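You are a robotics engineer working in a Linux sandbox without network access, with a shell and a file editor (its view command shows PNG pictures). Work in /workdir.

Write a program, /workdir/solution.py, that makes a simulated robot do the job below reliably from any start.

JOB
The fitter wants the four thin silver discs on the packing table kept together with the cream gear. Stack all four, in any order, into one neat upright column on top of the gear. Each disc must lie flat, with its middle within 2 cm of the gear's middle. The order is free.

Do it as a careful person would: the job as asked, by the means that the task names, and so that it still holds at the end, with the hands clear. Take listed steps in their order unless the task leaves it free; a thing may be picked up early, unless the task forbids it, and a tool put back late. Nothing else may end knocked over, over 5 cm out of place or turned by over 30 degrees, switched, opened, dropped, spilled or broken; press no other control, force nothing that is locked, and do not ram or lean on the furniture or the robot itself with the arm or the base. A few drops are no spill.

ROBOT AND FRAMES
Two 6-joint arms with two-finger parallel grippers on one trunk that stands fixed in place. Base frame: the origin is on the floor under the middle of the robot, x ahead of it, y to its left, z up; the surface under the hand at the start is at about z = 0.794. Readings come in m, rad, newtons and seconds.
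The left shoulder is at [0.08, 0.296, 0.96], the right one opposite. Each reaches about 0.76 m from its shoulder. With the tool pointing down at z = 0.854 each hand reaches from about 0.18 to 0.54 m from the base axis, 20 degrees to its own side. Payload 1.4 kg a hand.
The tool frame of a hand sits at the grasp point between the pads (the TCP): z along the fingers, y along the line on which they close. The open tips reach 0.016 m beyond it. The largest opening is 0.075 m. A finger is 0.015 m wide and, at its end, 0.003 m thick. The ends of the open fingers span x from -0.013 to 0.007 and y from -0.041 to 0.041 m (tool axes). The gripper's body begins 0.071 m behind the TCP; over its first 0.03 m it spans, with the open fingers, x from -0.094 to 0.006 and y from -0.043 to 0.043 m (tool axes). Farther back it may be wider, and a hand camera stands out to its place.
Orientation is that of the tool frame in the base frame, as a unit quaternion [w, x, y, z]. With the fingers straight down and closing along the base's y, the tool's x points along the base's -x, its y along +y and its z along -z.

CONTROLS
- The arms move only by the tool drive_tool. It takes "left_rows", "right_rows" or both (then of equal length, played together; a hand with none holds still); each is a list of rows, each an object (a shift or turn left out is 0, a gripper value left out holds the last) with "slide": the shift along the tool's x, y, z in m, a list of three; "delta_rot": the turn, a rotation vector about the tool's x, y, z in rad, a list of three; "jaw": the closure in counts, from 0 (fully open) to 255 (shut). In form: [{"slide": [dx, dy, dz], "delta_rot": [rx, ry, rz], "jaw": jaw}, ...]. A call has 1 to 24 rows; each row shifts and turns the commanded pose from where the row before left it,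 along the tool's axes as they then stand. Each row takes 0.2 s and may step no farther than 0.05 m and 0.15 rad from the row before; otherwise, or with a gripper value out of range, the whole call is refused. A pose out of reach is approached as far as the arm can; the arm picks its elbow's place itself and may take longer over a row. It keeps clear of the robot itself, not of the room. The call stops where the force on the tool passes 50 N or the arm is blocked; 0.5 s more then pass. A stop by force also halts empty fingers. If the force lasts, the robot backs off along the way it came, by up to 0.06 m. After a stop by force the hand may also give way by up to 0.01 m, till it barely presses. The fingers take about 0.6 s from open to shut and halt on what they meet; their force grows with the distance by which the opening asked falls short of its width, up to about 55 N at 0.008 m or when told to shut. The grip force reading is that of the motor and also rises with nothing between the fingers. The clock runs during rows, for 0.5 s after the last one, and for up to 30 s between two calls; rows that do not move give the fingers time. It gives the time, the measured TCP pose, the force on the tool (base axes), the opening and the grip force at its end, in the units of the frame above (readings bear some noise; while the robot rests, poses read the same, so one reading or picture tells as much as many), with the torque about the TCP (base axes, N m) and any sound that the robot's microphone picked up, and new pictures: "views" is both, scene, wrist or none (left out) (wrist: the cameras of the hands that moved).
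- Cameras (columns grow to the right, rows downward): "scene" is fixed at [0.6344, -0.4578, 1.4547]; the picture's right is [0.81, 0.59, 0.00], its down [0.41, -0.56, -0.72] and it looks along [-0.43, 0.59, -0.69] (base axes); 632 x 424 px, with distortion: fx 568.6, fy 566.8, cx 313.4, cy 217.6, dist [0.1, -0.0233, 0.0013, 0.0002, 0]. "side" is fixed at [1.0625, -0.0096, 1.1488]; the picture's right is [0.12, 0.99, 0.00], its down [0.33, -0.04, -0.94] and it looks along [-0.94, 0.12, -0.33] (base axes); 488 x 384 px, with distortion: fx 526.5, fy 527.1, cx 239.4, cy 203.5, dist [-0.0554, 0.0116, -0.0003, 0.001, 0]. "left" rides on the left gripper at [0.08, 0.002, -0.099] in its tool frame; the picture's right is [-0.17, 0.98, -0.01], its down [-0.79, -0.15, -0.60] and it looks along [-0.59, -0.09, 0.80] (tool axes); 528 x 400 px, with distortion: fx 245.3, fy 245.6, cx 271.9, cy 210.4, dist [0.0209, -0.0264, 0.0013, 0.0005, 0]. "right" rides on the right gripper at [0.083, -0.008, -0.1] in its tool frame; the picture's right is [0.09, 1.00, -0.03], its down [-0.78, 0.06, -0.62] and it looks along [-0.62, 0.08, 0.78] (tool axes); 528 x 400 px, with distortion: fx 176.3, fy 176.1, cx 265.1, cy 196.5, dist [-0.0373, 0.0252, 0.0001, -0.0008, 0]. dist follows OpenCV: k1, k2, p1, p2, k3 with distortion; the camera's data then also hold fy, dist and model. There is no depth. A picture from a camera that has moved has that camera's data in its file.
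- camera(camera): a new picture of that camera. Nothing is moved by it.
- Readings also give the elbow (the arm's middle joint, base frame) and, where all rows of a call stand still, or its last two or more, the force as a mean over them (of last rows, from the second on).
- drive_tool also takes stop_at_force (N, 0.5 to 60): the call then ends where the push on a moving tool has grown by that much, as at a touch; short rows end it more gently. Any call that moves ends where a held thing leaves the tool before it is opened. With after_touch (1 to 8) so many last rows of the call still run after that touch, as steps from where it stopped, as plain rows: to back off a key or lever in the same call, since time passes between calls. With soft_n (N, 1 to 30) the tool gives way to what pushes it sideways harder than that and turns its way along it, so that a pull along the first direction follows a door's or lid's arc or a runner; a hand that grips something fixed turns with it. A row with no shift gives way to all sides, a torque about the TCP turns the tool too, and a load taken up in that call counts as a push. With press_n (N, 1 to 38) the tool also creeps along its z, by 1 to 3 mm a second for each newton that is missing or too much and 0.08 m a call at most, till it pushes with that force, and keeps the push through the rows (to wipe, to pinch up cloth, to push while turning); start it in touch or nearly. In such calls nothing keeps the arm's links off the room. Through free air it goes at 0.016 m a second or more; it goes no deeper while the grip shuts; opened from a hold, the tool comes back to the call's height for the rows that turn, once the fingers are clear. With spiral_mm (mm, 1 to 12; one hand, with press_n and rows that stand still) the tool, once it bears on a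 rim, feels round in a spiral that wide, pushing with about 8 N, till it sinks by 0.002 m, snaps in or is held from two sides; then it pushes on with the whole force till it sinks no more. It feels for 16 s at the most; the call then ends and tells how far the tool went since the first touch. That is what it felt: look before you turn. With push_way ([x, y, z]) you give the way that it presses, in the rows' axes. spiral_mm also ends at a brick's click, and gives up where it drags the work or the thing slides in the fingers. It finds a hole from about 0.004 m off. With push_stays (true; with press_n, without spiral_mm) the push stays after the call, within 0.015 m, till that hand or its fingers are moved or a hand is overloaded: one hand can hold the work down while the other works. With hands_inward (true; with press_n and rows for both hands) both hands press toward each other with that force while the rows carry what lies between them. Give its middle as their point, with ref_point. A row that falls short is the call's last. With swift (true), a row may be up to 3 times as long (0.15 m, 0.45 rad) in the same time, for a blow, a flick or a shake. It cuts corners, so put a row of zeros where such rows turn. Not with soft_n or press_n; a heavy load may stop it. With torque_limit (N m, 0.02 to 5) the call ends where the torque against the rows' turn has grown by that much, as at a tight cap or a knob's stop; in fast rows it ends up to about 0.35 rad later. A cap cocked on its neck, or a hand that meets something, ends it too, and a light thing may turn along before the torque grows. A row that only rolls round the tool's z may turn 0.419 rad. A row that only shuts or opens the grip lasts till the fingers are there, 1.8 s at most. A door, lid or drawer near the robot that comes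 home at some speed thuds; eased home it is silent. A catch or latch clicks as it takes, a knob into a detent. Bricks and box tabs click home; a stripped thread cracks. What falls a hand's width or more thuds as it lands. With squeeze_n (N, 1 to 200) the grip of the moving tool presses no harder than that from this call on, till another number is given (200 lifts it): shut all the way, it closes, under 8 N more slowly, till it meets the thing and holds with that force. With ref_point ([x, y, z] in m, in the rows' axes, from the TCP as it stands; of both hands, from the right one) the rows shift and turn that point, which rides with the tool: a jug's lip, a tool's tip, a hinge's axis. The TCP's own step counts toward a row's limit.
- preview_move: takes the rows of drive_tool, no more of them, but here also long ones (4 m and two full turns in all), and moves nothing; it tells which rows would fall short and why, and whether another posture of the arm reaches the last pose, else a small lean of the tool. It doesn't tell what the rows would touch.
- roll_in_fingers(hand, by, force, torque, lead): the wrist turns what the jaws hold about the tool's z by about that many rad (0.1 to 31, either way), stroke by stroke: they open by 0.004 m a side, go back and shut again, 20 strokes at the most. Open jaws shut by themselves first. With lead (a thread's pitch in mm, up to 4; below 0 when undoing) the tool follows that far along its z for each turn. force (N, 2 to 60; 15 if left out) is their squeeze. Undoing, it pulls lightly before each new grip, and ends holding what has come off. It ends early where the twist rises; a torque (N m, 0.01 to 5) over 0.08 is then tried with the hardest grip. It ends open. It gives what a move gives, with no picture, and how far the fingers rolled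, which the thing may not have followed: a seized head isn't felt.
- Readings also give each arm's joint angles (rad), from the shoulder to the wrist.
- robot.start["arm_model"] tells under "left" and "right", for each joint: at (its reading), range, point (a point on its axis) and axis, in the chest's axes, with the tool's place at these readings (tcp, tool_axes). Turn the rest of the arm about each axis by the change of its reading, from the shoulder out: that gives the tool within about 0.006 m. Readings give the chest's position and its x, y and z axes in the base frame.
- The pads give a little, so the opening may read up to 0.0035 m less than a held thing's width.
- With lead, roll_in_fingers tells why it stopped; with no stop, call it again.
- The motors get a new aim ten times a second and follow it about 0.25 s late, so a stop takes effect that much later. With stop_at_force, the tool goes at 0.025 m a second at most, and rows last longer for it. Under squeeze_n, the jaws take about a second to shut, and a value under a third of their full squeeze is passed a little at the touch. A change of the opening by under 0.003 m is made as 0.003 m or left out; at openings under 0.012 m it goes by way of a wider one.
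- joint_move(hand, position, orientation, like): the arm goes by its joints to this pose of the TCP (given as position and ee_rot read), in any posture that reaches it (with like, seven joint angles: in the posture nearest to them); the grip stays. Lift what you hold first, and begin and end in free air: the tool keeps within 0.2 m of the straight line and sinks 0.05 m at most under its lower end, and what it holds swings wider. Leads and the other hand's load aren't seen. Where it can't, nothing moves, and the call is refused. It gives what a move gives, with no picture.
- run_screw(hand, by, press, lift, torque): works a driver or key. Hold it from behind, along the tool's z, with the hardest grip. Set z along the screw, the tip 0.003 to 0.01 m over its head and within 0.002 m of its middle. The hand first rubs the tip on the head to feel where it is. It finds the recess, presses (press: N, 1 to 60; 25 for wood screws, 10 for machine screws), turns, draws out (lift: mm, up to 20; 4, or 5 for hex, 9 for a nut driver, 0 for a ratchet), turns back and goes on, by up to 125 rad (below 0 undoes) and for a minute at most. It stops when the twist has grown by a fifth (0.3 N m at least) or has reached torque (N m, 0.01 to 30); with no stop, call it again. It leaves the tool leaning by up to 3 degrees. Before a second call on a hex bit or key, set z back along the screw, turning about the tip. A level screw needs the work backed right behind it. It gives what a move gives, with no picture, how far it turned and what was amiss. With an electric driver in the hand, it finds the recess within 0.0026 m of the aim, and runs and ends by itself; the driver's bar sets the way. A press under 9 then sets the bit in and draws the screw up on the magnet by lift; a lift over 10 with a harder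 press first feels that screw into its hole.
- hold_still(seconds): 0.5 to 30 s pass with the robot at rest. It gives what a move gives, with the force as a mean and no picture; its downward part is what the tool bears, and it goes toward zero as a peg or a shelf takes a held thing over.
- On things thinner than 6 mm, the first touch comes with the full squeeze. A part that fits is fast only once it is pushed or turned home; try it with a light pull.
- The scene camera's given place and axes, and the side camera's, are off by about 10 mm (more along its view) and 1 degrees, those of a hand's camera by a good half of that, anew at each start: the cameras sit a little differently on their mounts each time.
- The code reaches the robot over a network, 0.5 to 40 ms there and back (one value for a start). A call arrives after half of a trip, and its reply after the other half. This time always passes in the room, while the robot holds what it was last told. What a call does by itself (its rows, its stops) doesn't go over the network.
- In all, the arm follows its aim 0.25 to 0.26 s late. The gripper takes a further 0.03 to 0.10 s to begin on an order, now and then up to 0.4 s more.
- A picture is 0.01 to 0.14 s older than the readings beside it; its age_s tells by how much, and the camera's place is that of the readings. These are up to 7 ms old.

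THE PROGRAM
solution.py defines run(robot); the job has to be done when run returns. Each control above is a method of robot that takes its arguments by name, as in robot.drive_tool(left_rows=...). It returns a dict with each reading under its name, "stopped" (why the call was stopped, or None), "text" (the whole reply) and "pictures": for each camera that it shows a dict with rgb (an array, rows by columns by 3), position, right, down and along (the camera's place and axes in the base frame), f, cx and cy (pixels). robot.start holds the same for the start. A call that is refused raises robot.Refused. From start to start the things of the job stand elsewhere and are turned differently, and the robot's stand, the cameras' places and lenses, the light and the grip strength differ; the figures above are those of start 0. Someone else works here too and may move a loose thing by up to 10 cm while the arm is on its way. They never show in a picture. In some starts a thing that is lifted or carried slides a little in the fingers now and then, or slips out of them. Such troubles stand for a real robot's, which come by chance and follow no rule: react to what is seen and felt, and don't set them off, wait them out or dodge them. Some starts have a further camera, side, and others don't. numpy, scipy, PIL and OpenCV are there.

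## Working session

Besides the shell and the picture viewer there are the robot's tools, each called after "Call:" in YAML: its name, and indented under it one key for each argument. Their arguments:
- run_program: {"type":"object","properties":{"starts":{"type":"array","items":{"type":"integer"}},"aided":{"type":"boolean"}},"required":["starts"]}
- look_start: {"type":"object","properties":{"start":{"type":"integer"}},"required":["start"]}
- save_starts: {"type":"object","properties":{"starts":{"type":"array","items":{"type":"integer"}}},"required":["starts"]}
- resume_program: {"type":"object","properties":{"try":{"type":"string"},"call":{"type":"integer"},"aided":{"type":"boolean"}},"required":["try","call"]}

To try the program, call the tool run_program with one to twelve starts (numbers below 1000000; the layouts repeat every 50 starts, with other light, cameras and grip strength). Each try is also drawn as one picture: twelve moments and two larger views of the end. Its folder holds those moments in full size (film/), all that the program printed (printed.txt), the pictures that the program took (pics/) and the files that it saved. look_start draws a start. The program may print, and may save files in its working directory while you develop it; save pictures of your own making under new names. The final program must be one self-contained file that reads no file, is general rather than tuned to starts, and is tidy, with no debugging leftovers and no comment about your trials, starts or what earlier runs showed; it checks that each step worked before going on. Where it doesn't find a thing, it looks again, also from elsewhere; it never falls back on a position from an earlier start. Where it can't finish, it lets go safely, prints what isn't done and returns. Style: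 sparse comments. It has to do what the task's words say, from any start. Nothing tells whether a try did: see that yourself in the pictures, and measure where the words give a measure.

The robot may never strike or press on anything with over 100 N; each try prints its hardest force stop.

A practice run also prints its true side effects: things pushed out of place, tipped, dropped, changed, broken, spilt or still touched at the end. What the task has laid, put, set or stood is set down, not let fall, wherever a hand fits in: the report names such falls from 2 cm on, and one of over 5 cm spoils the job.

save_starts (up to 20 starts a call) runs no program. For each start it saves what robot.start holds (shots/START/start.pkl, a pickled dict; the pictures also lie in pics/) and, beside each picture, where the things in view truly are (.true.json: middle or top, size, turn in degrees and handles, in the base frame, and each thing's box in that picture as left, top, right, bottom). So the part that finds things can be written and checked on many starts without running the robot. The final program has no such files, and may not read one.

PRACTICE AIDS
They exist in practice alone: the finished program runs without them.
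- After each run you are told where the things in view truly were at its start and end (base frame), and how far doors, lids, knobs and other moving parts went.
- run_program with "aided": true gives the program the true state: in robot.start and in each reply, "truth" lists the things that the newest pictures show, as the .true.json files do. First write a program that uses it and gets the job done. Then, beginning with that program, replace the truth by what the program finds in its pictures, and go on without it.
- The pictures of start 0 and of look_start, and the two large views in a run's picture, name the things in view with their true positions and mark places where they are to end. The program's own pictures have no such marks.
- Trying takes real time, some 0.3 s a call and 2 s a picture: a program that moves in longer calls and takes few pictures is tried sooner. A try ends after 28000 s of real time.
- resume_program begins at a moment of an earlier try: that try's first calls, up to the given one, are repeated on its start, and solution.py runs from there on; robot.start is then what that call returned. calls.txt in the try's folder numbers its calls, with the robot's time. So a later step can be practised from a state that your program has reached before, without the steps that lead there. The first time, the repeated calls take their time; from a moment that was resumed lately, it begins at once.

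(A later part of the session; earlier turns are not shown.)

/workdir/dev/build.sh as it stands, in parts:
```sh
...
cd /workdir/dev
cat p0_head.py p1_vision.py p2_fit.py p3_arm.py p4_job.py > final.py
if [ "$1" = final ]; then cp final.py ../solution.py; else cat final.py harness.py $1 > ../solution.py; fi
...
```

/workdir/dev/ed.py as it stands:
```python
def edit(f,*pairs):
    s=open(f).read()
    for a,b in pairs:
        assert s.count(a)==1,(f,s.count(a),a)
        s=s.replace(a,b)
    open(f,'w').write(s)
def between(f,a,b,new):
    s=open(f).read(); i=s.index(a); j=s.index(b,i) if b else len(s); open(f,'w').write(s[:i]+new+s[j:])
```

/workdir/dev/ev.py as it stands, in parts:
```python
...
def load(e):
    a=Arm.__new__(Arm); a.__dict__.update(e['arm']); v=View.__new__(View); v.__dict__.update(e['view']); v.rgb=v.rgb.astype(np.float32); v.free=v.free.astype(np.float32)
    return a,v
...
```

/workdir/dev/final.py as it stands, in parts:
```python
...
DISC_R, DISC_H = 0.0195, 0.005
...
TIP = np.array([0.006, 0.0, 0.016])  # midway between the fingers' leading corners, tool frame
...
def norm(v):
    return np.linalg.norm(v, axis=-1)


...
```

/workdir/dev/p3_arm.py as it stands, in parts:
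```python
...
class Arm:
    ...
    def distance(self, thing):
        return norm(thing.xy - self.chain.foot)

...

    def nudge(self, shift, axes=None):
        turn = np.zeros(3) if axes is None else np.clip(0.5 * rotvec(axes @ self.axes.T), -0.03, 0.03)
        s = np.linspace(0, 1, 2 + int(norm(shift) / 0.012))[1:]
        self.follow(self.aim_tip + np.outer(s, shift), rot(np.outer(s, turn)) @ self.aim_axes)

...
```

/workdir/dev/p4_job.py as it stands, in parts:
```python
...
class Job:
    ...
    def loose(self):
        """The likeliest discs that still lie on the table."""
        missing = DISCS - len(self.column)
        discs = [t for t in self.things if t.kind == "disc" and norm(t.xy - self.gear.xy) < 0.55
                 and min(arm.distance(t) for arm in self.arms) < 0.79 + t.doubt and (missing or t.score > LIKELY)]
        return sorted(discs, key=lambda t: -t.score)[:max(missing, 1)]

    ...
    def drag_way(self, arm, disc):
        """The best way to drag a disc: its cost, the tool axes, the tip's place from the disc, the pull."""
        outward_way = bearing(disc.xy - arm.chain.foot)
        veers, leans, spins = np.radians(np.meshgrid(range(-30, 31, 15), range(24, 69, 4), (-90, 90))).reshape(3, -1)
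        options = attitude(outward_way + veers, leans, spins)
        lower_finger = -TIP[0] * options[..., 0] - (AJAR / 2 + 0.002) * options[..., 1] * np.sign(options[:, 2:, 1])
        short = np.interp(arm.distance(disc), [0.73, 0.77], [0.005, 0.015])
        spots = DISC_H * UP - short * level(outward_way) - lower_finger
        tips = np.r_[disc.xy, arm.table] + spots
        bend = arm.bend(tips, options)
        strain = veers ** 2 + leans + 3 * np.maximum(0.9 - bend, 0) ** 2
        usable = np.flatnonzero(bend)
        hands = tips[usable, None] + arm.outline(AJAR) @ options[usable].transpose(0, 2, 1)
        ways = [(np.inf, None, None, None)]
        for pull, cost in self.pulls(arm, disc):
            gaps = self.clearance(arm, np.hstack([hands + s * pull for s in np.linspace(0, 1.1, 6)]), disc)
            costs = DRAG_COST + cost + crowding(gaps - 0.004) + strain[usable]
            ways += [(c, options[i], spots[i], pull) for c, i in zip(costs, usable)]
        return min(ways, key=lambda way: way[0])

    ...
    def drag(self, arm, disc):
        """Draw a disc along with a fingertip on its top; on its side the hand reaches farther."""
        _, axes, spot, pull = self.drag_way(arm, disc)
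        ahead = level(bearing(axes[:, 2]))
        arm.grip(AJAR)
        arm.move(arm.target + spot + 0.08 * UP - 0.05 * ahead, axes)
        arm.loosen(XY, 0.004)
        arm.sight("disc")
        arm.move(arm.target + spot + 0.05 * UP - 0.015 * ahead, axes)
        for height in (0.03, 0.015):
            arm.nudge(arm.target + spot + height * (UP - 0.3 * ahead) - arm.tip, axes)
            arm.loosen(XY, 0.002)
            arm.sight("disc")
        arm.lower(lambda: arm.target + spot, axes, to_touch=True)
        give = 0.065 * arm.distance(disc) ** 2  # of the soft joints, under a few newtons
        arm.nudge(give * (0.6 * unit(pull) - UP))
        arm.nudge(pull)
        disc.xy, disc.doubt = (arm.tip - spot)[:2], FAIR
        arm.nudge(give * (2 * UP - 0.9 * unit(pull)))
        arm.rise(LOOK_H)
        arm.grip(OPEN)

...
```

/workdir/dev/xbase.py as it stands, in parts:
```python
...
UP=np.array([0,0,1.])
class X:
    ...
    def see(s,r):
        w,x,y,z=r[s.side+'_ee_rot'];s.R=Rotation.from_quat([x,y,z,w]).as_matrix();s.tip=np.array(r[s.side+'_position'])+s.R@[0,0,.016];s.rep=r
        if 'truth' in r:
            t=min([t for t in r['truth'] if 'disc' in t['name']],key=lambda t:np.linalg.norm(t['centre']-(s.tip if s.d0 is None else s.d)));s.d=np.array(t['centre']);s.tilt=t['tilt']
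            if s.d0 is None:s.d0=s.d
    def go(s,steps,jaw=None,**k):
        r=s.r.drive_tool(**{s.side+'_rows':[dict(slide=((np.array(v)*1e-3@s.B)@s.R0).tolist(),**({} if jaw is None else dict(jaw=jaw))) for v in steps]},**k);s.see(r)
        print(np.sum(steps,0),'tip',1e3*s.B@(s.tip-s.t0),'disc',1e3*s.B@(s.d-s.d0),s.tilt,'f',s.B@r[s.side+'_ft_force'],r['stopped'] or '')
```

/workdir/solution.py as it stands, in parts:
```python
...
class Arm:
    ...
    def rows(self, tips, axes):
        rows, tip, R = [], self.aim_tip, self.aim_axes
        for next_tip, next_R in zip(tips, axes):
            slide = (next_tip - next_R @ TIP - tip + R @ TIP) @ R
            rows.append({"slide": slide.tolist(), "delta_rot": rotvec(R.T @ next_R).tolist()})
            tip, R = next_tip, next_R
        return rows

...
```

```bash
cd /workdir/runs; for s in 18 31; do echo == $s; grep -E "TRUEHOVER|disc_near|COLUMN|SETBACK|NOTE" 017_start$s/dev.txt | cut -c1-220; done; echo == 016_2;  grep -E "TRUEHOVER|disc_near|COLUMN" 016_start2/dev.txt | cut -c1-220
```

```text
== 18
[ 15   28.7]    SETBACK the disc is no longer where it was
[ 78  107.7]    disc_near q0.90 shift [ 0.4  0.7 -0.3] slant 1.0 true tilt 1
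[ 80  109.7]    disc_near q0.87 shift [ 0.3  0.4 -0.3] slant 1.0 true tilt 2
[ 85  113.5]    lowered {'to_touch': False} False tip-goal [0.3 0.2 0.7] h 25.3 elbow 1.45 ('TRUEHOVER', [-1.0, 0.0, 4.7], 1)
[ 90  119.3]      disc_near q0.94 shift [-0.9  0.8 -1.1] slant 0.5 true tilt 0
[ 90  119.3]    COLUMN [([-1.0, 1.0, 2.0], 0)] gear [0.464, -0.071, 0.802] -> [1.2]
[119  149.6]    disc_near q0.91 shift [-0.6 -0.2 -0.6] slant 1.6 true tilt 1
[121  151.5]    disc_near q0.90 shift [ 0.2  0.1 -0.5] slant 1.5 true tilt 1
[125  154.7]    lowered {'to_touch': False} False tip-goal [0.2 0.6 0.9] h 31.1 elbow 1.33 ('TRUEHOVER', [-1.0, 0.0, 4.7], 1)
[130  160.3]      disc_near q0.94 shift [-0.2 -0.1 -1.4] slant 0.4 true tilt 0
[130  160.3]    COLUMN [([-1.0, 1.0, 2.0], 0), ([-1.0, 0.0, 7.0], 0)] gear [0.464, -0.071, 0.802] -> [1.2 0.2]
[161  193.0]    disc_near q0.76 shift [ 2.7  0.9 -0.2] slant 3.1 true tilt 2
[163  194.9]    disc_near q0.68 shift [ 1.1  0.3 -0.3] slant 2.0 true tilt 2
[170  200.3]    lowered {'to_touch': False} False tip-goal [ 0.2 -0.1  0.3] h 34.9 elbow 1.65 ('TRUEHOVER', [1.0, 1.0, 3.7], 1)
[175  205.7]      disc_near q0.86 shift [0.2 0.1 0.3] slant 0.1 true tilt 0
[175  205.7]    COLUMN [([-1.0, 1.0, 2.0], 0), ([-1.0, 0.0, 7.0], 0), ([1.0, 1.0, 12.0], 0)] gear [0.464, -0.071, 0.802] -> [1.2 0.2 0.2]
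[201  236.3]        NOTE {'stopped in row 3 (left hand)': 'the held thing left the tool; the commanded pose is now the measured one'}
[201  236.3]      SETBACK stopped in row 3 (left hand): the held thing left the tool; the commanded pose is now the measured one
[201  236.3]    SETBACK stopped in row 3 (left hand): the held thing left the tool; the commanded pose is now the measured one
[237  275.2]    disc_near q0.76 shift [0.9 0.5 0.2] slant 2.2 true tilt 1
[239  277.0]    disc_near q0.77 shift [0.7 1.  0.1] slant 3.0 true tilt 0
[244  281.1]    lowered {'to_touch': False} False tip-goal [-0.2 -0.1 -0. ] h 38.5 elbow 1.35 ('TRUEHOVER', [5.0, -7.0, 1.7], 1)
[249  286.7]      disc_near q0.83 shift [ 5.4 -6.5 -0.4] slant 0.8 true tilt 0
[249  286.7]    COLUMN [([-1.0, 1.0, 2.0], 0), ([-1.0, 0.0, 7.0], 0), ([1.0, 1.0, 12.0], 0), ([5.0, -7.0, 17.0], 0)] gear [0.464, -0.071, 0.802] -> [1.2 0.2 0.2 8.4]
== 31
[ 32   34.4]    disc_near q0.94 shift [ 0.6  0.2 -0.2] slant 0.4 true tilt 1
[ 34   36.4]    disc_near q0.94 shift [ 0.1  0.1 -0.2] slant 0.8 true tilt 2
[ 38   39.4]    lowered {'to_touch': False} False tip-goal [0.3 0.6 0.9] h 25.4 elbow 1.57 ('TRUEHOVER', [-1.0, 2.0, 4.7], 1)
[ 43   45.3]      disc_near q0.95 shift [-0.6  2.  -1.3] slant 0.2 true tilt 0
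[ 43   45.3]    COLUMN [([-2.0, 3.0, 2.0], 0)] gear [0.475, -0.315, 0.793] -> [2.1]
[ 73   76.2]    disc_near q0.81 shift [-1.1  0.  -0.2] slant 1.7 true tilt 1
[ 75   78.0]    disc_near q0.81 shift [-0.6 -0.2 -0. ] slant 2.6 true tilt 1
[ 81   82.8]    lowered {'to_touch': False} False tip-goal [-1.6 -1.  -0.4] h 28.7 elbow 2.13 ('TRUEHOVER', [1.0, -2.0, 3.7], 1)
[ 85   87.8]      disc_near q0.84 shift [ 7.2 -2.4 -3.1] slant 1.0 true tilt 0
[ 85   87.8]    COLUMN [([-2.0, 3.0, 2.0], 0), ([3.0, -2.0, 7.0], 0)] gear [0.475, -0.315, 0.793] -> [2.1 7.5]
[117  122.2]    disc_near q0.91 shift [-1.9  0.7 -1.3] slant 2.8 true tilt 3
[119  123.8]    disc_near q0.85 shift [0.9 0.1 0.1] slant 4.6 true tilt 3
[124  127.7]    lowered {'to_touch': False} False tip-goal [ 0.8 -0.1  1.8] h 36.8 elbow 2.27 ('TRUEHOVER', [-3.0, 1.0, 6.7], 3)
[128  132.3]      disc_near q0.89 shift [-0.2  0.1 -2. ] slant 0.7 true tilt 0
[128  132.3]    COLUMN [([-2.0, 2.0, 2.0], 0), ([3.0, -2.0, 7.0], 0), ([-3.0, 1.0, 12.0], 0)] gear [0.475, -0.315, 0.793] -> [2.1 7.5 0.3]
[213  239.4]    disc_near q0.89 shift [-1.2 -0.2 -1.1] slant 4.6 true tilt 2
[215  241.1]    disc_near q0.91 shift [0.9 1.3 0.2] slant 3.1 true tilt 1
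[220  245.2]    lowered {'to_touch': False} False tip-goal [ 0.7 -0.   1.3] h 41.1 elbow 2.27 ('TRUEHOVER', [-4.0, 1.0, 5.7], 2)
[225  250.3]      disc_near q0.87 shift [-1.8  0.7 -1.9] slant 0.9 true tilt 0
[225  250.3]    COLUMN [([-2.0, 2.0, 2.0], 0), ([3.0, -2.0, 7.0], 0), ([-3.0, 1.0, 12.0], 0), ([-4.0, 1.0, 17.0], 0)] gear [0.475, -0.315, 0.793] -> [2.1 7.5 0.3 2. ]
== 016_2
[ 62   97.8]    disc_near q0.92 shift [ 1.1  0.6 -0.3] slant 1.7 true tilt 1
[ 64   99.8]    disc_near q0.95 shift [ 0.   0.3 -0.5] slant 1.9 true tilt 0
[ 68  102.9]    lowered {'to_touch': False} False tip-goal [0.4 0.6 1.8] h 26.6 elbow 1.48 ('TRUEHOVER', [-2.0, 0.0, 6.7], 1)
[ 73  108.4]      disc_near q0.93 shift [-0.4  0.3 -1.4] slant 0.6 true tilt 0
[ 73  108.4]    COLUMN [([-1.0, 0.0, 2.0], 0)] gear [0.467, -0.074, 0.809] -> [0.5]
[132  183.4]    disc_near q0.90 shift [-0.6 -0.2 -0.8] slant 2.8 true tilt 0
[134  185.2]    disc_near q0.94 shift [ 1.   0.7 -0.4] slant 1.6 true tilt 1
[138  188.5]    lowered {'to_touch': False} False tip-goal [1.2 0.8 1.1] h 31.3 elbow 1.34 ('TRUEHOVER', [-1.0, 0.0, 4.7], 0)
[143  194.1]      disc_near q0.95 shift [ 0.  -0.9 -0.6] slant 0.3 true tilt 0
[143  194.1]    COLUMN [([-1.0, 0.0, 2.0], 0), ([-1.0, -1.0, 7.0], 0)] gear [0.467, -0.074, 0.809] -> [0.5 0.9]
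[175  230.4]    disc_near q0.67 shift [1.6 0.6 0.2] slant 2.4 true tilt 0
[177  232.4]    disc_near q0.82 shift [ 2.  -1.5  0.1] slant 1.1 true tilt 1
[186  239.2]    lowered {'to_touch': False} False tip-goal [ 0.9 -0.6  1.1] h 34.5 elbow 1.34 ('TRUEHOVER', [5.0, -4.0, -0.3], 1)
[191  244.8]      disc_near q0.79 shift [ 0.7 -8.4  0.2] slant 2.2 true tilt 0
[191  244.8]    COLUMN [([-1.0, 0.0, 2.0], 0), ([-6.0, -5.0, 7.0], 0), ([1.0, -8.0, 12.0], 0)] gear [0.467, -0.074, 0.809] -> [0.5 0.9 8.4]
[222  276.7]    disc_near q0.82 shift [-0.7  0.8 -0.8] slant 3.0 true tilt 2
[224  278.3]    disc_near q0.72 shift [ 0.   1.  -0.2] slant 1.2 true tilt 2
[231  283.5]    lowered {'to_touch': False} False tip-goal [-0.3  0.2 -1.3] h 38.7 elbow 1.36 ('TRUEHOVER', [2.0, -2.0, 1.7], 2)
[236  289.2]      disc_near q0.73 shift [ 2.3 -3.8 -1.5] slant 1.5 true tilt 0
[236  289.2]    COLUMN [([-1.0, 0.0, 2.0], 0), ([-6.0, -5.0, 7.0], 0), ([1.0, -8.0, 12.0], 0), ([1.0, -2.0, 17.0], 0)] gear [0.467, -0.074, 0.809] -> [0.5 0.9 8.4 4.4]
```

```bash
cd /workdir/dev; for r in 017 016; do grep -E -A10 "\]  drag" ../runs/${r}_start31/dev.txt | cut -c1-190; done; python - <<'E'
import pickle,numpy as np
from final import *
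np.set_printoptions(precision=1,suppress=True,linewidth=250)
for run,a,b,side in (('017_start31',140,155,'right'),('016_start31',104,116,'right'),('017_start2',172,184,'left')):
  s,c=pickle.load(open('/workdir/runs/%s/log.pkl'%run,'rb'))
  for k in range(a,b):
    r=c[k-1][2]; w,x,y,z=r[side+'_ee_rot']; R=Rotation.from_quat([x,y,z,w]).as_matrix(); tip=np.array(r[side+'_position'])+R@TIP
    t=min([t for t in r['truth'] if 'disc' in t['name']],key=lambda t:norm(t['centre']-tip))
    print(k,tip*1e3,t['centre'],t['tilt'],r[side+'_ft_force'],r[side+'_width'],'lean %.1f'%np.degrees(np.arccos(-R[2,2])))
E
```

```text
[131  138.4]  drag  right disc(0.656,-0.551 s0.49 d0.01) 
[132  142.7]    grip 0.025 -> 0.0246 tip-tgt [-93.9  47.9 147.4]
[134  147.1]    pic tip [ 0.6213 -0.5305  0.8797] aim-tip [-1.2  1.3 -9.4] [0.65, -0.548, 0.784] 0
[134  147.1]    sight right disc True q0.92 tgt [ 0.6556 -0.5524  0.7792] sd [1.8 1.7 2.2] h 100.5 tgt-true [ 5.6 -4.4 -2.8] rot [-2.  -0.8  2.7] sc [0.009 0.03 ] lens 7 
[137  150.1]    pic tip [ 0.6523 -0.5447  0.8199] aim-tip [ 4.6  0.5 -4.5] [0.65, -0.548, 0.784] 0
[137  150.1]    sight right disc True q0.91 tgt [ 0.6554 -0.5503  0.7799] sd [0.6 1.  1.4] h 40.0 tgt-true [ 5.4 -2.3 -2.1] rot [-1.7 -0.5  2.8] sc [0.009 0.03 ] lens 7 
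[139  151.9]    pic tip [ 0.6613 -0.5485  0.8099] aim-tip [ 3.   3.3 -5.9] [0.65, -0.548, 0.784] 0
[139  151.9]    sight right disc True q0.89 tgt [ 0.6551 -0.55    0.7805] sd [0.4 0.9 1.2] h 29.3 tgt-true [ 5.1 -2.  -1.5] rot [-1.6 -0.1  2.8] sc [0.008 0.031] lens 7 
[150  159.9]    lowered {'to_touch': True} True tip-goal [ 7.8 -2.8  0.8] h 14.3 elbow 0.93 
[156  169.9]    grip 0.075 -> 0.0749 tip-tgt [-108.1   57.6  152.1]
[156  169.9]  find  right disc(0.611,-0.529 s0.49 d0.03) 
--
[158  174.5]  drag  right disc(0.655,-0.545 s0.52 d0.01) 
[159  179.3]    grip 0.025 -> 0.024 tip-tgt [-113.3   43.1  136.7]
[161  183.7]    pic tip [ 0.6177 -0.5215  0.8778] aim-tip [ 0.1  0.9 -9.4] [0.649, -0.545, 0.784] 0
[161  183.7]    sight right disc True q0.93 tgt [ 0.6532 -0.5484  0.7798] sd [1.9 1.9 2.2] h 98.0 tgt-true [ 4.2 -3.4 -2.2] rot [-1.9 -0.4  2.8] sc [0.007 0.031] lens 7 
[164  186.6]    pic tip [ 0.6519 -0.5411  0.8207] aim-tip [ 1.9 -0.9 -5. ] [0.649, -0.545, 0.784] 0
[164  186.6]    sight right disc True q0.92 tgt [ 0.6521 -0.5494  0.7808] sd [0.6 1.  1.4] h 39.9 tgt-true [ 3.1 -4.4 -1.2] rot [-1.8  0.1  2.6] sc [0.007 0.033] lens 7 
[166  188.3]    pic tip [ 0.6569 -0.5449  0.8092] aim-tip [ 1.4 -0.6 -4.9] [0.649, -0.545, 0.784] 0
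[166  188.3]    sight right disc True q0.94 tgt [ 0.6518 -0.5496  0.7809] sd [0.4 0.9 1.2] h 28.3 tgt-true [ 2.8 -4.6 -1.1] rot [-1.6  0.4  2.6] sc [0.006 0.034] lens 7 
[177  196.5]    lowered {'to_touch': True} True tip-goal [ 6.9 -3.3  0.5] h 14.1 elbow 0.98 
[183  206.3]    grip 0.075 -> 0.0749 tip-tgt [-104.5   47.9  152.8]
[183  206.3]  find  right disc(0.608,-0.532 s0.52 d0.03) 
[ 89   92.9]  drag  right disc(0.655,-0.552 s0.55 d0.01) 
[ 91   95.7]    sight right disc True q0.84 tgt [ 0.6547 -0.5501  0.7793] sd [2.3 1.9 1.8] h 79.2 tgt-true [ 4.7 -2.1 -2.7] rot [-1.6 -0.7  2.4] sc [0.011 0.027] lens 7 
[ 92  100.8]    grip 0 -> 0.0 tip-tgt [-68.7  27.8  75.5]
[ 99  110.2]    pic tip [ 0.6432 -0.5409  0.8155] aim-tip [ 3.1  1.8 -2.9] [0.65, -0.548, 0.784] 0
[ 99  110.2]    sight right disc True q0.94 tgt [ 0.6554 -0.5489  0.7801] sd [0.7 1.  1.4] h 35.4 tgt-true [ 5.4 -0.9 -1.9] rot [-1.1 -0.6  2.3] sc [0.014 0.026] lens 7 
[101  112.0]    pic tip [ 0.649  -0.5405  0.8011] aim-tip [ 3.1  2.6 -3.8] [0.65, -0.548, 0.784] 0
[101  112.0]    sight right disc True q0.94 tgt [ 0.6552 -0.5488  0.781 ] sd [0.4 0.9 1.2] h 20.1 tgt-true [ 5.2 -0.8 -1. ] rot [-1.1 -0.4  2.3] sc [0.013 0.027] lens 7 
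[112  120.1]    lowered {'to_touch': True} True tip-goal [ 6.9 -2.6  0.6] h 5.6 elbow 0.80 
[118  130.0]    grip 0.075 -> 0.0742 tip-tgt [-109.6   56.9  149.7]
[118  130.0]  find  right disc(0.613,-0.528 s0.55 d0.03) 
[120  134.8]    map [ring(0.703,-0.473 s0.72 d0.03) disc(0.592,-0.512 s0.65 d0.03) disc(0.660,-0.112 s0.49 d0.03) gear(0.472,-0.314 s1.00 d0.01)]
140 [ 664.7 -549.1  807.3] [0.65, -0.548, 0.784] 0 [2.2, -0.5, 1.8] 0.0246 lean 35.5
141 [ 665.3 -548.5  805.3] [0.65, -0.548, 0.784] 0 [-1.2, 0.7, 1.9] 0.0246 lean 35.7
142 [ 664.3 -548.1  800.3] [0.65, -0.548, 0.784] 0 [0.8, -0.7, 1.6] 0.0246 lean 35.4
143 [ 664.  -547.1  796.4] [0.65, -0.548, 0.784] 0 [4.3, -2.8, 0.8] 0.0246 lean 35.5
144 [ 664.6 -547.9  795.1] [0.651, -0.548, 0.784] 0 [-11.1, 6.5, 1.6] 0.0246 lean 35.6
145 [ 665.5 -547.6  795.7] [0.651, -0.548, 0.784] 0 [3.1, -1.8, 1.5] 0.0246 lean 35.9
146 [ 666.5 -547.9  794.9] [0.652, -0.549, 0.784] 0 [-12.1, 5.2, 2.9] 0.0246 lean 35.9
147 [ 666.7 -548.   795.2] [0.652, -0.549, 0.784] 0 [-3.6, 0.9, 3.1] 0.0246 lean 36.0
148 [ 668.6 -548.4  795. ] [0.654, -0.549, 0.784] 0 [-4.5, 1.1, 3.4] 0.0246 lean 36.4
149 [ 670.3 -549.4  794.9] [0.656, -0.55, 0.784] 0 [-5.7, 2.1, 3.6] 0.0246 lean 36.9
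150 [ 671.4 -549.9  794.8] [0.657, -0.551, 0.784] 0 [-5.9, 2.9, 5.0] 0.0246 lean 37.2
151 [ 679.4 -552.3  794.8] [0.667, -0.553, 0.784] 0 [6.3, -2.5, 5.9] 0.0243 lean 43.4
152 [ 619.8 -526.4  790.4] [0.649, -0.545, 0.784] 0 [8.8, -3.0, 2.0] 0.024 lean 45.7
153 [ 601.2 -517.   790.7] [0.649, -0.545, 0.784] 0 [3.0, -1.8, -3.3] 0.0246 lean 34.7
154 [ 596.1 -514.   848. ] [0.649, -0.545, 0.784] 0 [1.8, -2.1, -2.8] 0.0246 lean 32.8
104 [ 653.8 -541.8  791. ] [0.65, -0.548, 0.784] 0 [-2.3, 1.1, 1.0] 0.0 lean 29.6
105 [ 654.5 -542.2  790.6] [0.65, -0.548, 0.784] 0 [0.4, -1.1, 2.0] 0.0 lean 30.0
106 [ 654.  -541.9  787.6] [0.65, -0.548, 0.784] 0 [-2.0, 0.2, 1.1] 0.0 lean 29.3
107 [ 656.7 -542.7  787.5] [0.653, -0.549, 0.784] 0 [4.1, -3.6, 1.0] 0.0 lean 30.2
108 [ 657.3 -542.9  787. ] [0.654, -0.549, 0.784] 0 [-4.6, 1.6, 0.9] 0.0 lean 30.4
109 [ 657.3 -542.9  787. ] [0.654, -0.549, 0.784] 0 [1.8, -1.1, 3.3] 0.0 lean 30.5
110 [ 657.4 -542.7  786.9] [0.654, -0.549, 0.784] 0 [-3.9, 0.8, 3.5] 0.0 lean 30.5
111 [ 658.  -543.2  786.8] [0.655, -0.549, 0.784] 0 [-3.2, 0.0, 2.9] 0.0 lean 30.7
112 [ 659.8 -543.8  786.5] [0.656, -0.55, 0.784] 0 [-6.2, 2.5, 4.5] 0.0 lean 31.1
113 [ 667.3 -546.   785.3] [0.664, -0.552, 0.784] 0 [3.5, -2.1, 6.5] 0.0 lean 36.5
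114 [ 610.9 -520.7  784.9] [0.61, -0.524, 0.784] 0 [5.6, -1.9, 4.4] 0.0 lean 39.9
115 [ 588.8 -509.5  787.3] [0.588, -0.514, 0.784] 0 [0.2, 0.2, -1.4] 0.0 lean 28.6
172 [762.2  21.5 834.6] [0.777, 0.027, 0.8] 0 [-9.3, 2.5, 2.9] 0.0239 lean 70.7
173 [761.5  21.9 830.4] [0.777, 0.027, 0.8] 0 [-6.6, 2.6, 3.4] 0.0239 lean 70.4
174 [762.3  21.6 829.1] [0.777, 0.027, 0.8] 0 [-7.1, 1.8, 3.3] 0.0239 lean 70.5
175 [762.9  20.9 829.2] [0.777, 0.027, 0.8] 0 [-1.5, -0.3, 2.2] 0.0239 lean 71.1
176 [763.4  20.8 829.3] [0.778, 0.027, 0.8] 0 [1.9, -0.7, 0.8] 0.0239 lean 71.4
177 [764.   20.3 829.1] [0.779, 0.026, 0.8] 0 [-1.0, -0.6, 1.4] 0.0239 lean 71.9
178 [764.4  20.4 828.6] [0.78, 0.026, 0.8] 0 [-7.1, 3.6, 4.1] 0.0239 lean 72.1
179 [765.5  19.8 828.7] [0.781, 0.025, 0.8] 0 [-1.1, 0.0, 3.2] 0.0239 lean 72.5
180 [766.4  19.4 828.5] [0.782, 0.025, 0.8] 0 [-7.7, 2.3, 4.6] 0.0239 lean 72.9
181 [757.6  21.6 833. ] [0.782, 0.025, 0.8] 0 [10.1, -4.5, 1.3] 0.0236 lean 80.4
182 [650.7  62.6 833. ] [0.782, 0.025, 0.8] 0 [5.2, -2.3, 4.0] 0.0236 lean 81.5
183 [654.5  62.2 826.1] [0.782, 0.025, 0.8] 0 [-0.4, 0.3, -4.3] 0.0239 lean 68.8
```

```bash
cd /workdir/dev; cat xbase.py; echo ----; tail -40 ../runs/015_start2/solution.py; cat ../runs/01[1-5]_start*/printed.txt | cut -c1-160 | head -60
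```

```text
import numpy as np
from scipy.spatial.transform import Rotation
np.set_printoptions(precision=1,suppress=True,linewidth=200)
UP=np.array([0,0,1.])
class X:
    def __init__(s,robot,side):
        s.r=robot;s.side=side;s.d0=None;s.see(robot.start);s.R0=s.R.copy();s.t0=s.tip.copy()
        s.back=np.r_[np.array([.06,.3 if side=='left' else -.3])-s.tip[:2],0];s.back/=np.linalg.norm(s.back);s.B=np.array([s.back,np.cross(UP,s.back),UP])
    def see(s,r):
        w,x,y,z=r[s.side+'_ee_rot'];s.R=Rotation.from_quat([x,y,z,w]).as_matrix();s.tip=np.array(r[s.side+'_position'])+s.R@[0,0,.016];s.rep=r
        if 'truth' in r:
            t=min([t for t in r['truth'] if 'disc' in t['name']],key=lambda t:np.linalg.norm(t['centre']-(s.tip if s.d0 is None else s.d)));s.d=np.array(t['centre']);s.tilt=t['tilt']
            if s.d0 is None:s.d0=s.d
    def go(s,steps,jaw=None,**k):
        r=s.r.drive_tool(**{s.side+'_rows':[dict(slide=((np.array(v)*1e-3@s.B)@s.R0).tolist(),**({} if jaw is None else dict(jaw=jaw))) for v in steps]},**k);s.see(r)
        print(np.sum(steps,0),'tip',1e3*s.B@(s.tip-s.t0),'disc',1e3*s.B@(s.d-s.d0),s.tilt,'f',s.B@r[s.side+'_ft_force'],r['stopped'] or '')
----
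import numpy as np
from scipy.spatial.transform import Rotation
np.set_printoptions(precision=1,suppress=True,linewidth=200)
UP=np.array([0,0,1.])
class X:
    def __init__(s,robot,side):
        s.r=robot;s.side=side;s.d0=None;s.see(robot.start);s.R0=s.R.copy();s.t0=s.tip.copy()
        s.back=np.r_[np.array([.06,.3 if side=='left' else -.3])-s.tip[:2],0];s.back/=np.linalg.norm(s.back);s.B=np.array([s.back,np.cross(UP,s.back),UP])
    def see(s,r):
        w,x,y,z=r[s.side+'_ee_rot'];s.R=Rotation.from_quat([x,y,z,w]).as_matrix();s.tip=np.array(r[s.side+'_position'])+s.R@[0,0,.016];s.rep=r
        if 'truth' in r:
            t=min([t for t in r['truth'] if 'disc' in t['name']],key=lambda t:np.linalg.norm(t['centre']-(s.tip if s.d0 is None else s.d)));s.d=np.array(t['centre']);s.tilt=t['tilt']
            if s.d0 is None:s.d0=s.d
    def go(s,steps,jaw=None,**k):
        r=s.r.drive_tool(**{s.side+'_rows':[dict(slide=((np.array(v)*1e-3@s.B)@s.R0).tolist(),**({} if jaw is None else dict(jaw=jaw))) for v in steps]},**k);s.see(r)
        print(np.sum(steps,0),'tip',1e3*s.B@(s.tip-s.t0),'disc',1e3*s.B@(s.d-s.d0),s.tilt,'f',s.B@r[s.side+'_ft_force'],r['stopped'] or '')
def run(robot):
    x=X(robot,'left')
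    x.go([[5,0,-8]]*4)
    x.go([[8,0,0]]*4)
    x.go([[8,0,0]]*4)
    x.go([[8,0,0]]*4,views='wrist')
    x.go([[-4,0,10]]*4)
    x.go([[0,0,10]]*2)
    x.go([[0,0,10]]*4)
[0 0 0] tip [-0.7 -0.3  0.5] disc [0. 0. 0.] 0 f [5.8 0.8 3. ] 
[5 0 0] tip [-2.6  0.3 -1.4] disc [0. 0. 0.] 0 f [-15.   2.  -1.] 
[5 0 0] tip [ 2.1  0.3 -1.6] disc [ 2.2 -0.1  0. ] 0 f [-9.8  1.3  0.7] 
[5 0 0] tip [ 7.  -0.1 -1.5] disc [ 2.2 -0.1  0. ] 0 f [-8.7  0.4 -0.1] 
[5 0 0] tip [12.3 -0.3 -1.8] disc [ 2.2 -0.1  0. ] 0 f [-8.9  0.3  0.1] 
[5 0 0] tip [20.  -0.8 -6.6] disc [ 9.8  0.2 11. ] 50 f [-6.5  1.2  0.2] 
[5 0 0] tip [23.5 -1.8 -6.1] disc [ 8.  -0.6  7. ] 30 f [-12.5   1.1  -0.3] 
[5 0 0] tip [27.9 -1.3 -6.6] disc [7.6 0.3 0. ] 0 f [-10.    0.7  -0.9] 
[5 0 0] tip [33.4 -1.5 -6.6] disc [7.6 0.3 0. ] 0 f [-7.9  0.9 -0.7] 
[5 0 0] tip [38.2 -1.3 -6.7] disc [7.6 0.3 0. ] 0 f [-8.3  0.6 -0.4] 
[5 0 0] tip [43.6 -1.5 -6.6] disc [7.6 0.3 0. ] 0 f [-9.5  0.4 -0.5] 
[5 0 0] tip [48.5 -2.2 -6.5] disc [7.6 0.3 0. ] 0 f [-10.7  -0.1  -1.5] 
[5 0 0] tip [53.6 -2.1 -6.8] disc [7.6 0.3 0. ] 0 f [-7.5  1.1  0.5] 
[5 0 0] tip [58.3 -1.8 -6.7] disc [7.6 0.3 0. ] 0 f [-7.3  0.2 -0.5] 
[5 0 0] tip [63.7 -2.1 -6.6] disc [7.6 0.3 0. ] 0 f [-10.5   0.6  -1.9] 
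[  4   0 -10] tip [-6.6  0.2 -1.4] disc [0. 0. 0.] 0 f [-11.7   2.3   1.2] 
[  4   0 -10] tip [-7.3  0.1 -2.4] disc [-0.9 -0.4  0. ] 0 f [-13.2   1.4   0.8] 
[  4   0 -10] tip [-8.1  0.2 -3.2] disc [-0.9 -0.4  0. ] 0 f [-8.9  1.6  2.5] 
[5 0 0] tip [-5.6  0.  -3.2] disc [ 1.3 -0.5  0. ] 0 f [-9.5  1.3  2.7] 
[5 0 0] tip [-0.5  0.1 -3.4] disc [ 6.2 -1.5  0. ] 0 f [-7.7  0.4  3.3] 
[5 0 0] tip [ 4.1 -0.3 -3.2] disc [10.7 -1.6  0. ] 0 f [-7.6  0.3  1.5] 
[5 0 0] tip [ 8.8 -0.4 -3.5] disc [15.2 -1.7  0. ] 0 f [-6.2  0.4  2.1] 
[5 0 0] tip [13.7 -0.6 -3.5] disc [20.1 -2.7  0. ] 0 f [-6.1  0.5  2.2] 
[5 0 0] tip [18.6 -0.5 -3.7] disc [24.5 -2.8  0. ] 0 f [-5.9  0.4  2.6] 
[5 0 0] tip [23.1 -0.8 -3.6] disc [29.4 -3.8  0. ] 0 f [-6.   0.1  3.4] 
[ 20   0 -32] tip [-2.7  0.6 -3.4] disc [ 1.3 -0.5  0. ] 0 f [-8.8  2.   2.9] 
[32  0  0] tip [28.1 -0.7 -3.5] disc [31.7 -3.9  0. ] 0 f [-10.1   0.5   0.7] 
[32  0  0] tip [58.4 -1.9 -4.2] disc [62.  -7.3  0. ] 0 f [-5.9  0.8  2.2] 
[32  0  0] tip [90.4 -2.1 -4.5] disc [94.2 -7.6  0. ] 0 f [-5.7  0.3  2.8] 
[-16   0  40] tip [98.4 -3.  -2.7] disc [101.8  -7.3   0. ] 0 f [-0.7 -0.8 -1.2] 
[ 0  0 20] tip [109.6  -4.2  -1.4] disc [105.4  -7.8   0. ] 0 f [ 3.6 -0.1 -0.9] 
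[ 0  0 40] tip [109.7  -3.8  35.2] disc [105.4  -7.8   0. ] 0 f [-0.8 -0.6 -2.7] 
[ 20   0 -32] tip [ 0.9  0.7 -0.9] disc [0. 0. 0.] 0 f [-0.3 -0.4  9.7] 
[32  0  0] tip [18.4  1.1  1.1] disc [0. 0. 0.] 0 f [-9.4 -0.9  0.7] 
[32  0  0] tip [49.9  0.8  1. ] disc [0. 0. 0.] 0 f [-10.7  -0.4   0.1] 
[32  0  0] tip [80.5  0.5  0.3] disc [0. 0. 0.] 0 f [-8.4  0.3  2. ] 
[-16   0  40] tip [90.3 -0.   1.1] disc [0. 0. 0.] 0 f [-0.5 -0.9 -2.9] 
[ 0  0 20] tip [103.3  -0.6   0.8] disc [0. 0. 0.] 0 f [-0.8 -0.9 -2.3] 
[ 0  0 40] tip [105.    0.4  37.7] disc [0. 0. 0.] 0 f [-0.7  0.  -2.5] 
[ 20   0 -32] tip [ 5.2  0.7 -2.9] disc [ 1.3 -0.5  0. ] 0 f [-9.4 -0.2  2.5] 
[32  0  0] tip [36.7 -0.4 -2.9] disc [31.3 -0.5  0. ] 0 f [-10.3  -0.6   0.3] 
[32  0  0] tip [68.1  1.1 -3.2] disc [61.7  0.8  0. ] 0 f [-9.3 -0.3  0.6] 
[32  0  0] tip [99.4  0.5 -3.7] disc [92.6  1.3  0. ] 0 f [-7.3  0.6  1.9] 
[-16   0  40] tip [102.1  -0.   -2.7] disc [96.2  0.8  0. ] 0 f [ 0.8 -0.6 -1.2] 
[ 0  0 20] tip [110.6  -0.3  -2.2] disc [98.   1.6  0. ] 0 f [-1.5 -0.7 -2.8] 
[ 0  0 40] tip [107.2  -0.1  38.5] disc [98.   1.6  0. ] 0 f [-3.2  0.1 -3.1] 
```

```bash
cd /workdir/dev; cat xbase.py > ../solution.py; cat >> ../solution.py <<'E'
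def run(robot):
    x=X(robot,'right')
    x.go([[5.4,0,-9]]*3)
    for i in range(6): x.go([[4,0,0]]*2)
    x.go([[0,0,0]],views='wrist')
E
```

```text
(no output)
```

Call:
resume_program:
  try: "017_start31"
  call: 150
  aided: true

```text
start 31: the program ran to its end; ended at 167 s after 8 calls; force stops 0; side effects: spare disc is still touched; picture: runs/018_start31/film.png
truly, at the start (base frame, m): tension disc middle [0.647, -0.118, 0.784], turned -74.0 degrees; nylon change gear middle [0.475, -0.315, 0.793], turned -104.0 degrees; tension disc middle [0.433, -0.481, 0.784], turned -180.0 degrees; tension disc middle [0.643, -0.278, 0.784], turned 1.0 degrees; tension disc middle [0.65, -0.548, 0.784], turned 18.0 degrees
truly, at the end (base frame, m): tension disc middle [0.472, -0.314, 0.816], turned -92.0 degrees; nylon change gear middle [0.475, -0.315, 0.793], turned -104.0 degrees; tension disc middle [0.473, -0.313, 0.806], turned -155.0 degrees; tension disc middle [0.478, -0.317, 0.811], turned -2.0 degrees; tension disc middle [0.629, -0.534, 0.784], turned 17.0 degrees; wax ring middle [0.708, -0.473, 0.789], turned -129.0 degrees; rust yarn ball middle [0.925, -0.593, 0.831]; rust yarn ball middle [0.874, -0.718, 0.831]; rust yarn ball middle [1.022, -0.432, 0.831]
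[ 16.2   0.  -27. ] tip [-5.6 -0.8 -0.1] disc [-7.8 -2.2  0. ] 0 f [-5.3  1.2  6.2] 
[8 0 0] tip [-3.9 -0.8 -0. ] disc [-5.9 -1.4  0. ] 0 f [-6.6  1.   4.3] 
[8 0 0] tip [ 3.3 -0.8  0.4] disc [ 1.2 -2.8  0. ] 0 f [-5.3  0.3  3.7] 
[8 0 0] tip [11.6 -1.6  0.5] disc [ 8.8 -2.8  0. ] 0 f [-10.6   1.3   1.9] 
[8 0 0] tip [19.4 -1.7  0. ] disc [16.8 -3.8  0. ] 0 f [-6.4  0.2  4.3] 
[8 0 0] tip [26.8 -1.8  0.2] disc [24.4 -3.9  0. ] 0 f [-7.   1.4  4.1] 
[8 0 0] tip [35.3 -1.7  0. ] disc [32.4 -4.8  0. ] 0 f [-5.6 -0.1  3.7] 
[0 0 0] tip [35.3 -1.7 -0.1] disc [32.4 -4.8  0. ] 0 f [-5.5  0.3  4.2]
```

```bash
cd /workdir/dev; cat xbase.py > ../solution.py; cat >> ../solution.py <<'E'
def run(robot):
    x=X(robot,'right')
    x.go([[5.4,0,-9]]*3)
    x.go([[4,0,0]]*8)
    x.go([[-4,0,0]]*8)
    x.go([[4,0,0]]*8)
    x.go([[-4,0,0]]*8)
    x.go([[10,0,0]]*3)
    x.go([[-4,0,0]]*8)
    x.go([[10,0,0]]*6)
E
```

```text
(no output)
```

Call:
resume_program:
  try: "017_start31"
  call: 150
  aided: true

```text
start 31: the program ran to its end; ended at 174 s after 8 calls; force stops 0; side effects: spare disc is still touched; picture: runs/019_start31/film.png
truly, at the start (base frame, m): tension disc middle [0.647, -0.118, 0.784], turned -74.0 degrees; nylon change gear middle [0.475, -0.315, 0.793], turned -104.0 degrees; tension disc middle [0.433, -0.481, 0.784], turned -180.0 degrees; tension disc middle [0.643, -0.278, 0.784], turned 1.0 degrees; tension disc middle [0.65, -0.548, 0.784], turned 18.0 degrees
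truly, at the end (base frame, m): tension disc middle [0.472, -0.314, 0.816], turned -92.0 degrees; nylon change gear middle [0.475, -0.315, 0.793], turned -104.0 degrees; tension disc middle [0.473, -0.313, 0.806], turned -155.0 degrees; tension disc middle [0.478, -0.317, 0.811], turned -2.0 degrees; tension disc middle [0.626, -0.53, 0.784], turned 18.0 degrees; wax ring middle [0.708, -0.473, 0.789], turned -129.0 degrees; rust yarn ball middle [0.925, -0.593, 0.831]; rust yarn ball middle [0.874, -0.718, 0.831]; rust yarn ball middle [1.022, -0.432, 0.831]
[ 16.2   0.  -27. ] tip [-5.6 -0.8 -0.1] disc [-7.8 -2.2  0. ] 0 f [-5.3  1.2  6.2] 
[32  0  0] tip [18.8 -1.   0.2] disc [16.8 -3.8  0. ] 0 f [-8.9  1.1  3.2] 
[-32   0   0] tip [-0.4 -1.9 -0.5] disc [-2. -3.  0.] 0 f [ 9.1 -0.6  6.8] 
[32  0  0] tip [18.3 -3.3  0.3] disc [16.2 -5.1  0. ] 0 f [-8.7  1.4  2.9] 
[-32   0   0] tip [-1.2 -2.9 -0.8] disc [-2.9 -3.4  0. ] 0 f [ 7.7 -0.1  7.8] 
[30  0  0] tip [17.8 -3.   0.3] disc [14. -5.  0.] 0 f [-6.3  1.6  4.4] 
[-32   0   0] tip [-2.7 -2.7 -0.5] disc [-6.1 -3.6  0. ] 0 f [ 7.5 -0.2  6.8] 
[60  0  0] tip [46.  -3.8 -0.1] disc [36.7 -7.4  0. ] 0 f [-6.9 -0.1  3.3]
```

```bash
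cd /workdir/dev; cat xbase.py > ../solution.py; cat >> ../solution.py <<'E'
def run(robot):
    x=X(robot,'left')
    ax=np.cross(UP,-x.back)
    R=Rotation.from_rotvec(ax*0.04).as_matrix()@x.R0; rows=[];T=np.array([0,0,.016])
    for i in range(8):
        R2=Rotation.from_rotvec(ax*0.137/8).as_matrix()@R
        d=np.array([23,0,-38])/8*1e-3@x.B-R2@T+R@T
        rows.append(dict(slide=(d@R).tolist(),delta_rot=Rotation.from_matrix(R.T@R2).as_rotvec().tolist()));R=R2
    print(np.degrees(np.arccos(-x.R[2,2])),np.degrees(np.arccos(-R[2,2])))
    x.see(robot.drive_tool(left_rows=rows));x.R0=R
    print(np.degrees(np.arccos(-x.R[2,2])))
    x.go([[0,0,0]])
    for i in range(3): x.go([[4,0,0]]*8);print(np.degrees(np.arccos(-x.R[2,2])))
E
```

```text
(no output)
```

Call:
resume_program:
  try: "017_start2"
  call: 180
  aided: true

```text
start 2: the program ran to its end; ended at 235 s after 5 calls; force stops 0; side effects: none; picture: runs/020_start2/film.png
truly, at the start (base frame, m): tension disc middle [0.522, 0.163, 0.8], turned 86.0 degrees; nylon change gear middle [0.467, -0.074, 0.809], turned -58.0 degrees; tension disc middle [0.352, -0.308, 0.8], turned -106.0 degrees; tension disc middle [0.697, 0.042, 0.8], turned 159.0 degrees; tension disc middle [0.524, -0.32, 0.8], turned 166.0 degrees; wax ring middle [0.627, -0.102, 0.817], turned -97.0 degrees
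truly, at the end (base frame, m): tension disc middle [0.471, -0.077, 0.832], turned 61.0 degrees; nylon change gear middle [0.467, -0.074, 0.809], turned -58.0 degrees; tension disc middle [0.465, -0.074, 0.822], turned -74.0 degrees; tension disc middle [0.781, 0.024, 0.8], turned 158.0 degrees; tension disc middle [0.465, -0.075, 0.827], turned -160.0 degrees; wax ring middle [0.627, -0.102, 0.817], turned -97.0 degrees; rust yarn ball middle [0.841, -0.156, 0.847]; rust yarn ball middle [0.895, 0.294, 0.847]; rust yarn ball middle [0.926, 0.402, 0.847]; rust yarn ball middle [0.845, -0.345, 0.847]
72.89433510666997 63.07917613954078
71.64344777083895
[0 0 0] tip [ 8.6  0.6 -6.2] disc [0.6 1.3 0. ] 0 f [-4.9  0.2  1.2] 
[32  0  0] tip [37.7  0.5 -6.3] disc [0.6 1.3 0. ] 0 f [-7.7  0.   1.2] 
71.82421609014368
[32  0  0] tip [68.1  0.9 -6.5] disc [0.6 1.3 0. ] 0 f [-10.3   0.1  -1. ] 
72.16573681018481
[32  0  0] tip [98.1  0.9 -7.5] disc [0.6 1.3 0. ] 0 f [-7.7  1.4  1.2] 
72.2864030870238
```

```bash
cd /workdir/dev; sed -i 's/\[23,0,-38\]/[14,0,-50]/' ../solution.py
```

```text
(no output)
```

Call:
resume_program:
  try: "017_start2"
  call: 180
  aided: true

```text
start 2: the program ran to its end; ended at 236 s after 5 calls; force stops 0; side effects: none; picture: runs/021_start2/film.png
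truly, at the start (base frame, m): tension disc middle [0.522, 0.163, 0.8], turned 86.0 degrees; nylon change gear middle [0.467, -0.074, 0.809], turned -58.0 degrees; tension disc middle [0.352, -0.308, 0.8], turned -106.0 degrees; tension disc middle [0.697, 0.042, 0.8], turned 159.0 degrees; tension disc middle [0.524, -0.32, 0.8], turned 166.0 degrees; wax ring middle [0.627, -0.102, 0.817], turned -97.0 degrees
truly, at the end (base frame, m): tension disc middle [0.471, -0.077, 0.832], turned 61.0 degrees; nylon change gear middle [0.467, -0.074, 0.809], turned -58.0 degrees; tension disc middle [0.465, -0.074, 0.822], turned -74.0 degrees; tension disc middle [0.785, 0.02, 0.8], turned 132.0 degrees; tension disc middle [0.465, -0.075, 0.827], turned -160.0 degrees; wax ring middle [0.627, -0.102, 0.817], turned -97.0 degrees; rust yarn ball middle [0.841, -0.156, 0.847]; rust yarn ball middle [0.895, 0.294, 0.847]; rust yarn ball middle [0.926, 0.402, 0.847]; rust yarn ball middle [0.845, -0.345, 0.847]; rust yarn ball middle [0.991, -0.256, 0.847]
72.89433510666997 63.07917613954078
72.7019448790988
[0 0 0] tip [-2.   0.1 -2.7] disc [-2.2  0.2  0. ] 1 f [3.6 1.1 6.1] 
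[32  0  0] tip [25.8  2.  -6.5] disc [-4.6  3.6  0. ] 0 f [-12.6  -0.3   0.6] 
73.33025390286662
[32  0  0] tip [55.9  1.8 -7.3] disc [-4.6  3.6  0. ] 0 f [-8.3  1.4  2.1] 
73.43058578345558
[32  0  0] tip [85.2  2.1 -7.7] disc [-4.6  3.6  0. ] 0 f [-8.1 -0.   1.8] 
73.81109272966155
```

```bash
cd /workdir/dev && python - <<'E'
from ed import *
edit('p3_arm.py',('''    def nudge(self, shift, axes=None):''','''    def nudge(self, shift, axes=None, stride=0.012):'''),
("2 + int(norm(shift) / 0.012))","2 + int(norm(shift) / stride))"))
edit('p4_job.py',('''        short = np.interp(arm.distance(disc), [0.73, 0.77], [0.005, 0.015])
        spots = DISC_H * UP - short * level''','''        spots = DISC_H * UP - 0.005 * level'''),
("strain = veers ** 2 + leans + 3 * np.maximum(0.9 - bend, 0) ** 2","strain = veers ** 2 + leans ** 4 + np.maximum(0.9 - bend, 0) ** 2"),
("        arm.nudge(pull)\n","        arm.nudge(pull, stride=0.004)\n"),
("< 0.79 + t.doubt","< 0.78 + t.doubt"))
E
cat > mkresume.py <<'E'
# usage: mkresume.py RUN NCOLUMN -> hook_resume.py
import sys,pickle
s,c=pickle.load(open('/workdir/runs/%s/log.pkl'%sys.argv[1],'rb'))
open('hook_resume.py','w').write('''
_run2 = run
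def run(robot):
    st = dict(robot.start); st['arm_model'] = %r
    st['pictures'] = {c: robot.camera(camera=c)['pictures'][c] for c in %r}
    st.setdefault('chest position', %r); st.setdefault('chest axes', %r)
    class W:
        start = st; Refused = robot.Refused
        def __getattr__(s, n): return getattr(robot, n)
    init = Job.__init__
    def i2(j, r): init(j, r); j.column = [0.001] * %d
    Job.__init__ = i2
    _run2(W())
'''%(s['arm_model'],list(s['pictures']),s['chest position'],s['chest axes'],int(sys.argv[2])))
E
python mkresume.py 017_start2 3; ./build.sh hook_resume.py; grep -n "COLUMN" ../runs/017_start2/dev.txt | cut -c1-60
```

```text
1136 final.py
46:[ 64   87.9]    COLUMN [([-2.0, 0.0, 2.0], 0)] gear [0.46
71:[105  131.0]    COLUMN [([-2.0, 0.0, 2.0], 0), ([-2.0, -1
96:[147  176.8]    COLUMN [([-2.0, 0.0, 2.0], 0), ([-2.0, -1
```

Call:
resume_program:
  try: "017_start2"
  call: 147
  aided: true

```text
start 2: the program ran to its end; ended at 457 s after 185 calls; force stops 0; side effects: none; picture: runs/022_start2/film.png
truly, at the start (base frame, m): tension disc middle [0.522, 0.163, 0.8], turned 86.0 degrees; nylon change gear middle [0.467, -0.074, 0.809], turned -58.0 degrees; tension disc middle [0.352, -0.308, 0.8], turned -106.0 degrees; tension disc middle [0.697, 0.042, 0.8], turned 159.0 degrees; tension disc middle [0.524, -0.32, 0.8], turned 166.0 degrees; wax ring middle [0.627, -0.102, 0.817], turned -97.0 degrees
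truly, at the end (base frame, m): tension disc middle [0.471, -0.078, 0.832], turned 61.0 degrees; nylon change gear middle [0.467, -0.074, 0.809], turned -58.0 degrees; tension disc middle [0.465, -0.074, 0.822], turned -74.0 degrees; tension disc middle [0.467, -0.073, 0.837], turned 147.0 degrees; tension disc middle [0.465, -0.075, 0.827], turned -160.0 degrees
Looking again: left hand out of reach, approached as far as the arm can.
Looking again: left hand out of reach, approached as far as the arm can.
Looking again: left hand out of reach, approached as far as the arm can.
Looking again: left hand out of reach, approached as far as the arm can.
Looking again: left hand out of reach, approached as far as the arm can.
Looking again: left hand out of reach, approached as far as the arm can.
Looking again: the disc is not where it was thought to be.
Looking again: left hand out of reach, approached as far as the arm can.
Looking again: left hand out of reach, approached as far as the arm can.
Looking again: left hand out of reach, approached as far as the arm can.
Looking again: left hand out of reach, approached as far as the arm can.
Done: 4 discs lie on the gear, at most 3 mm off its middle.
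```

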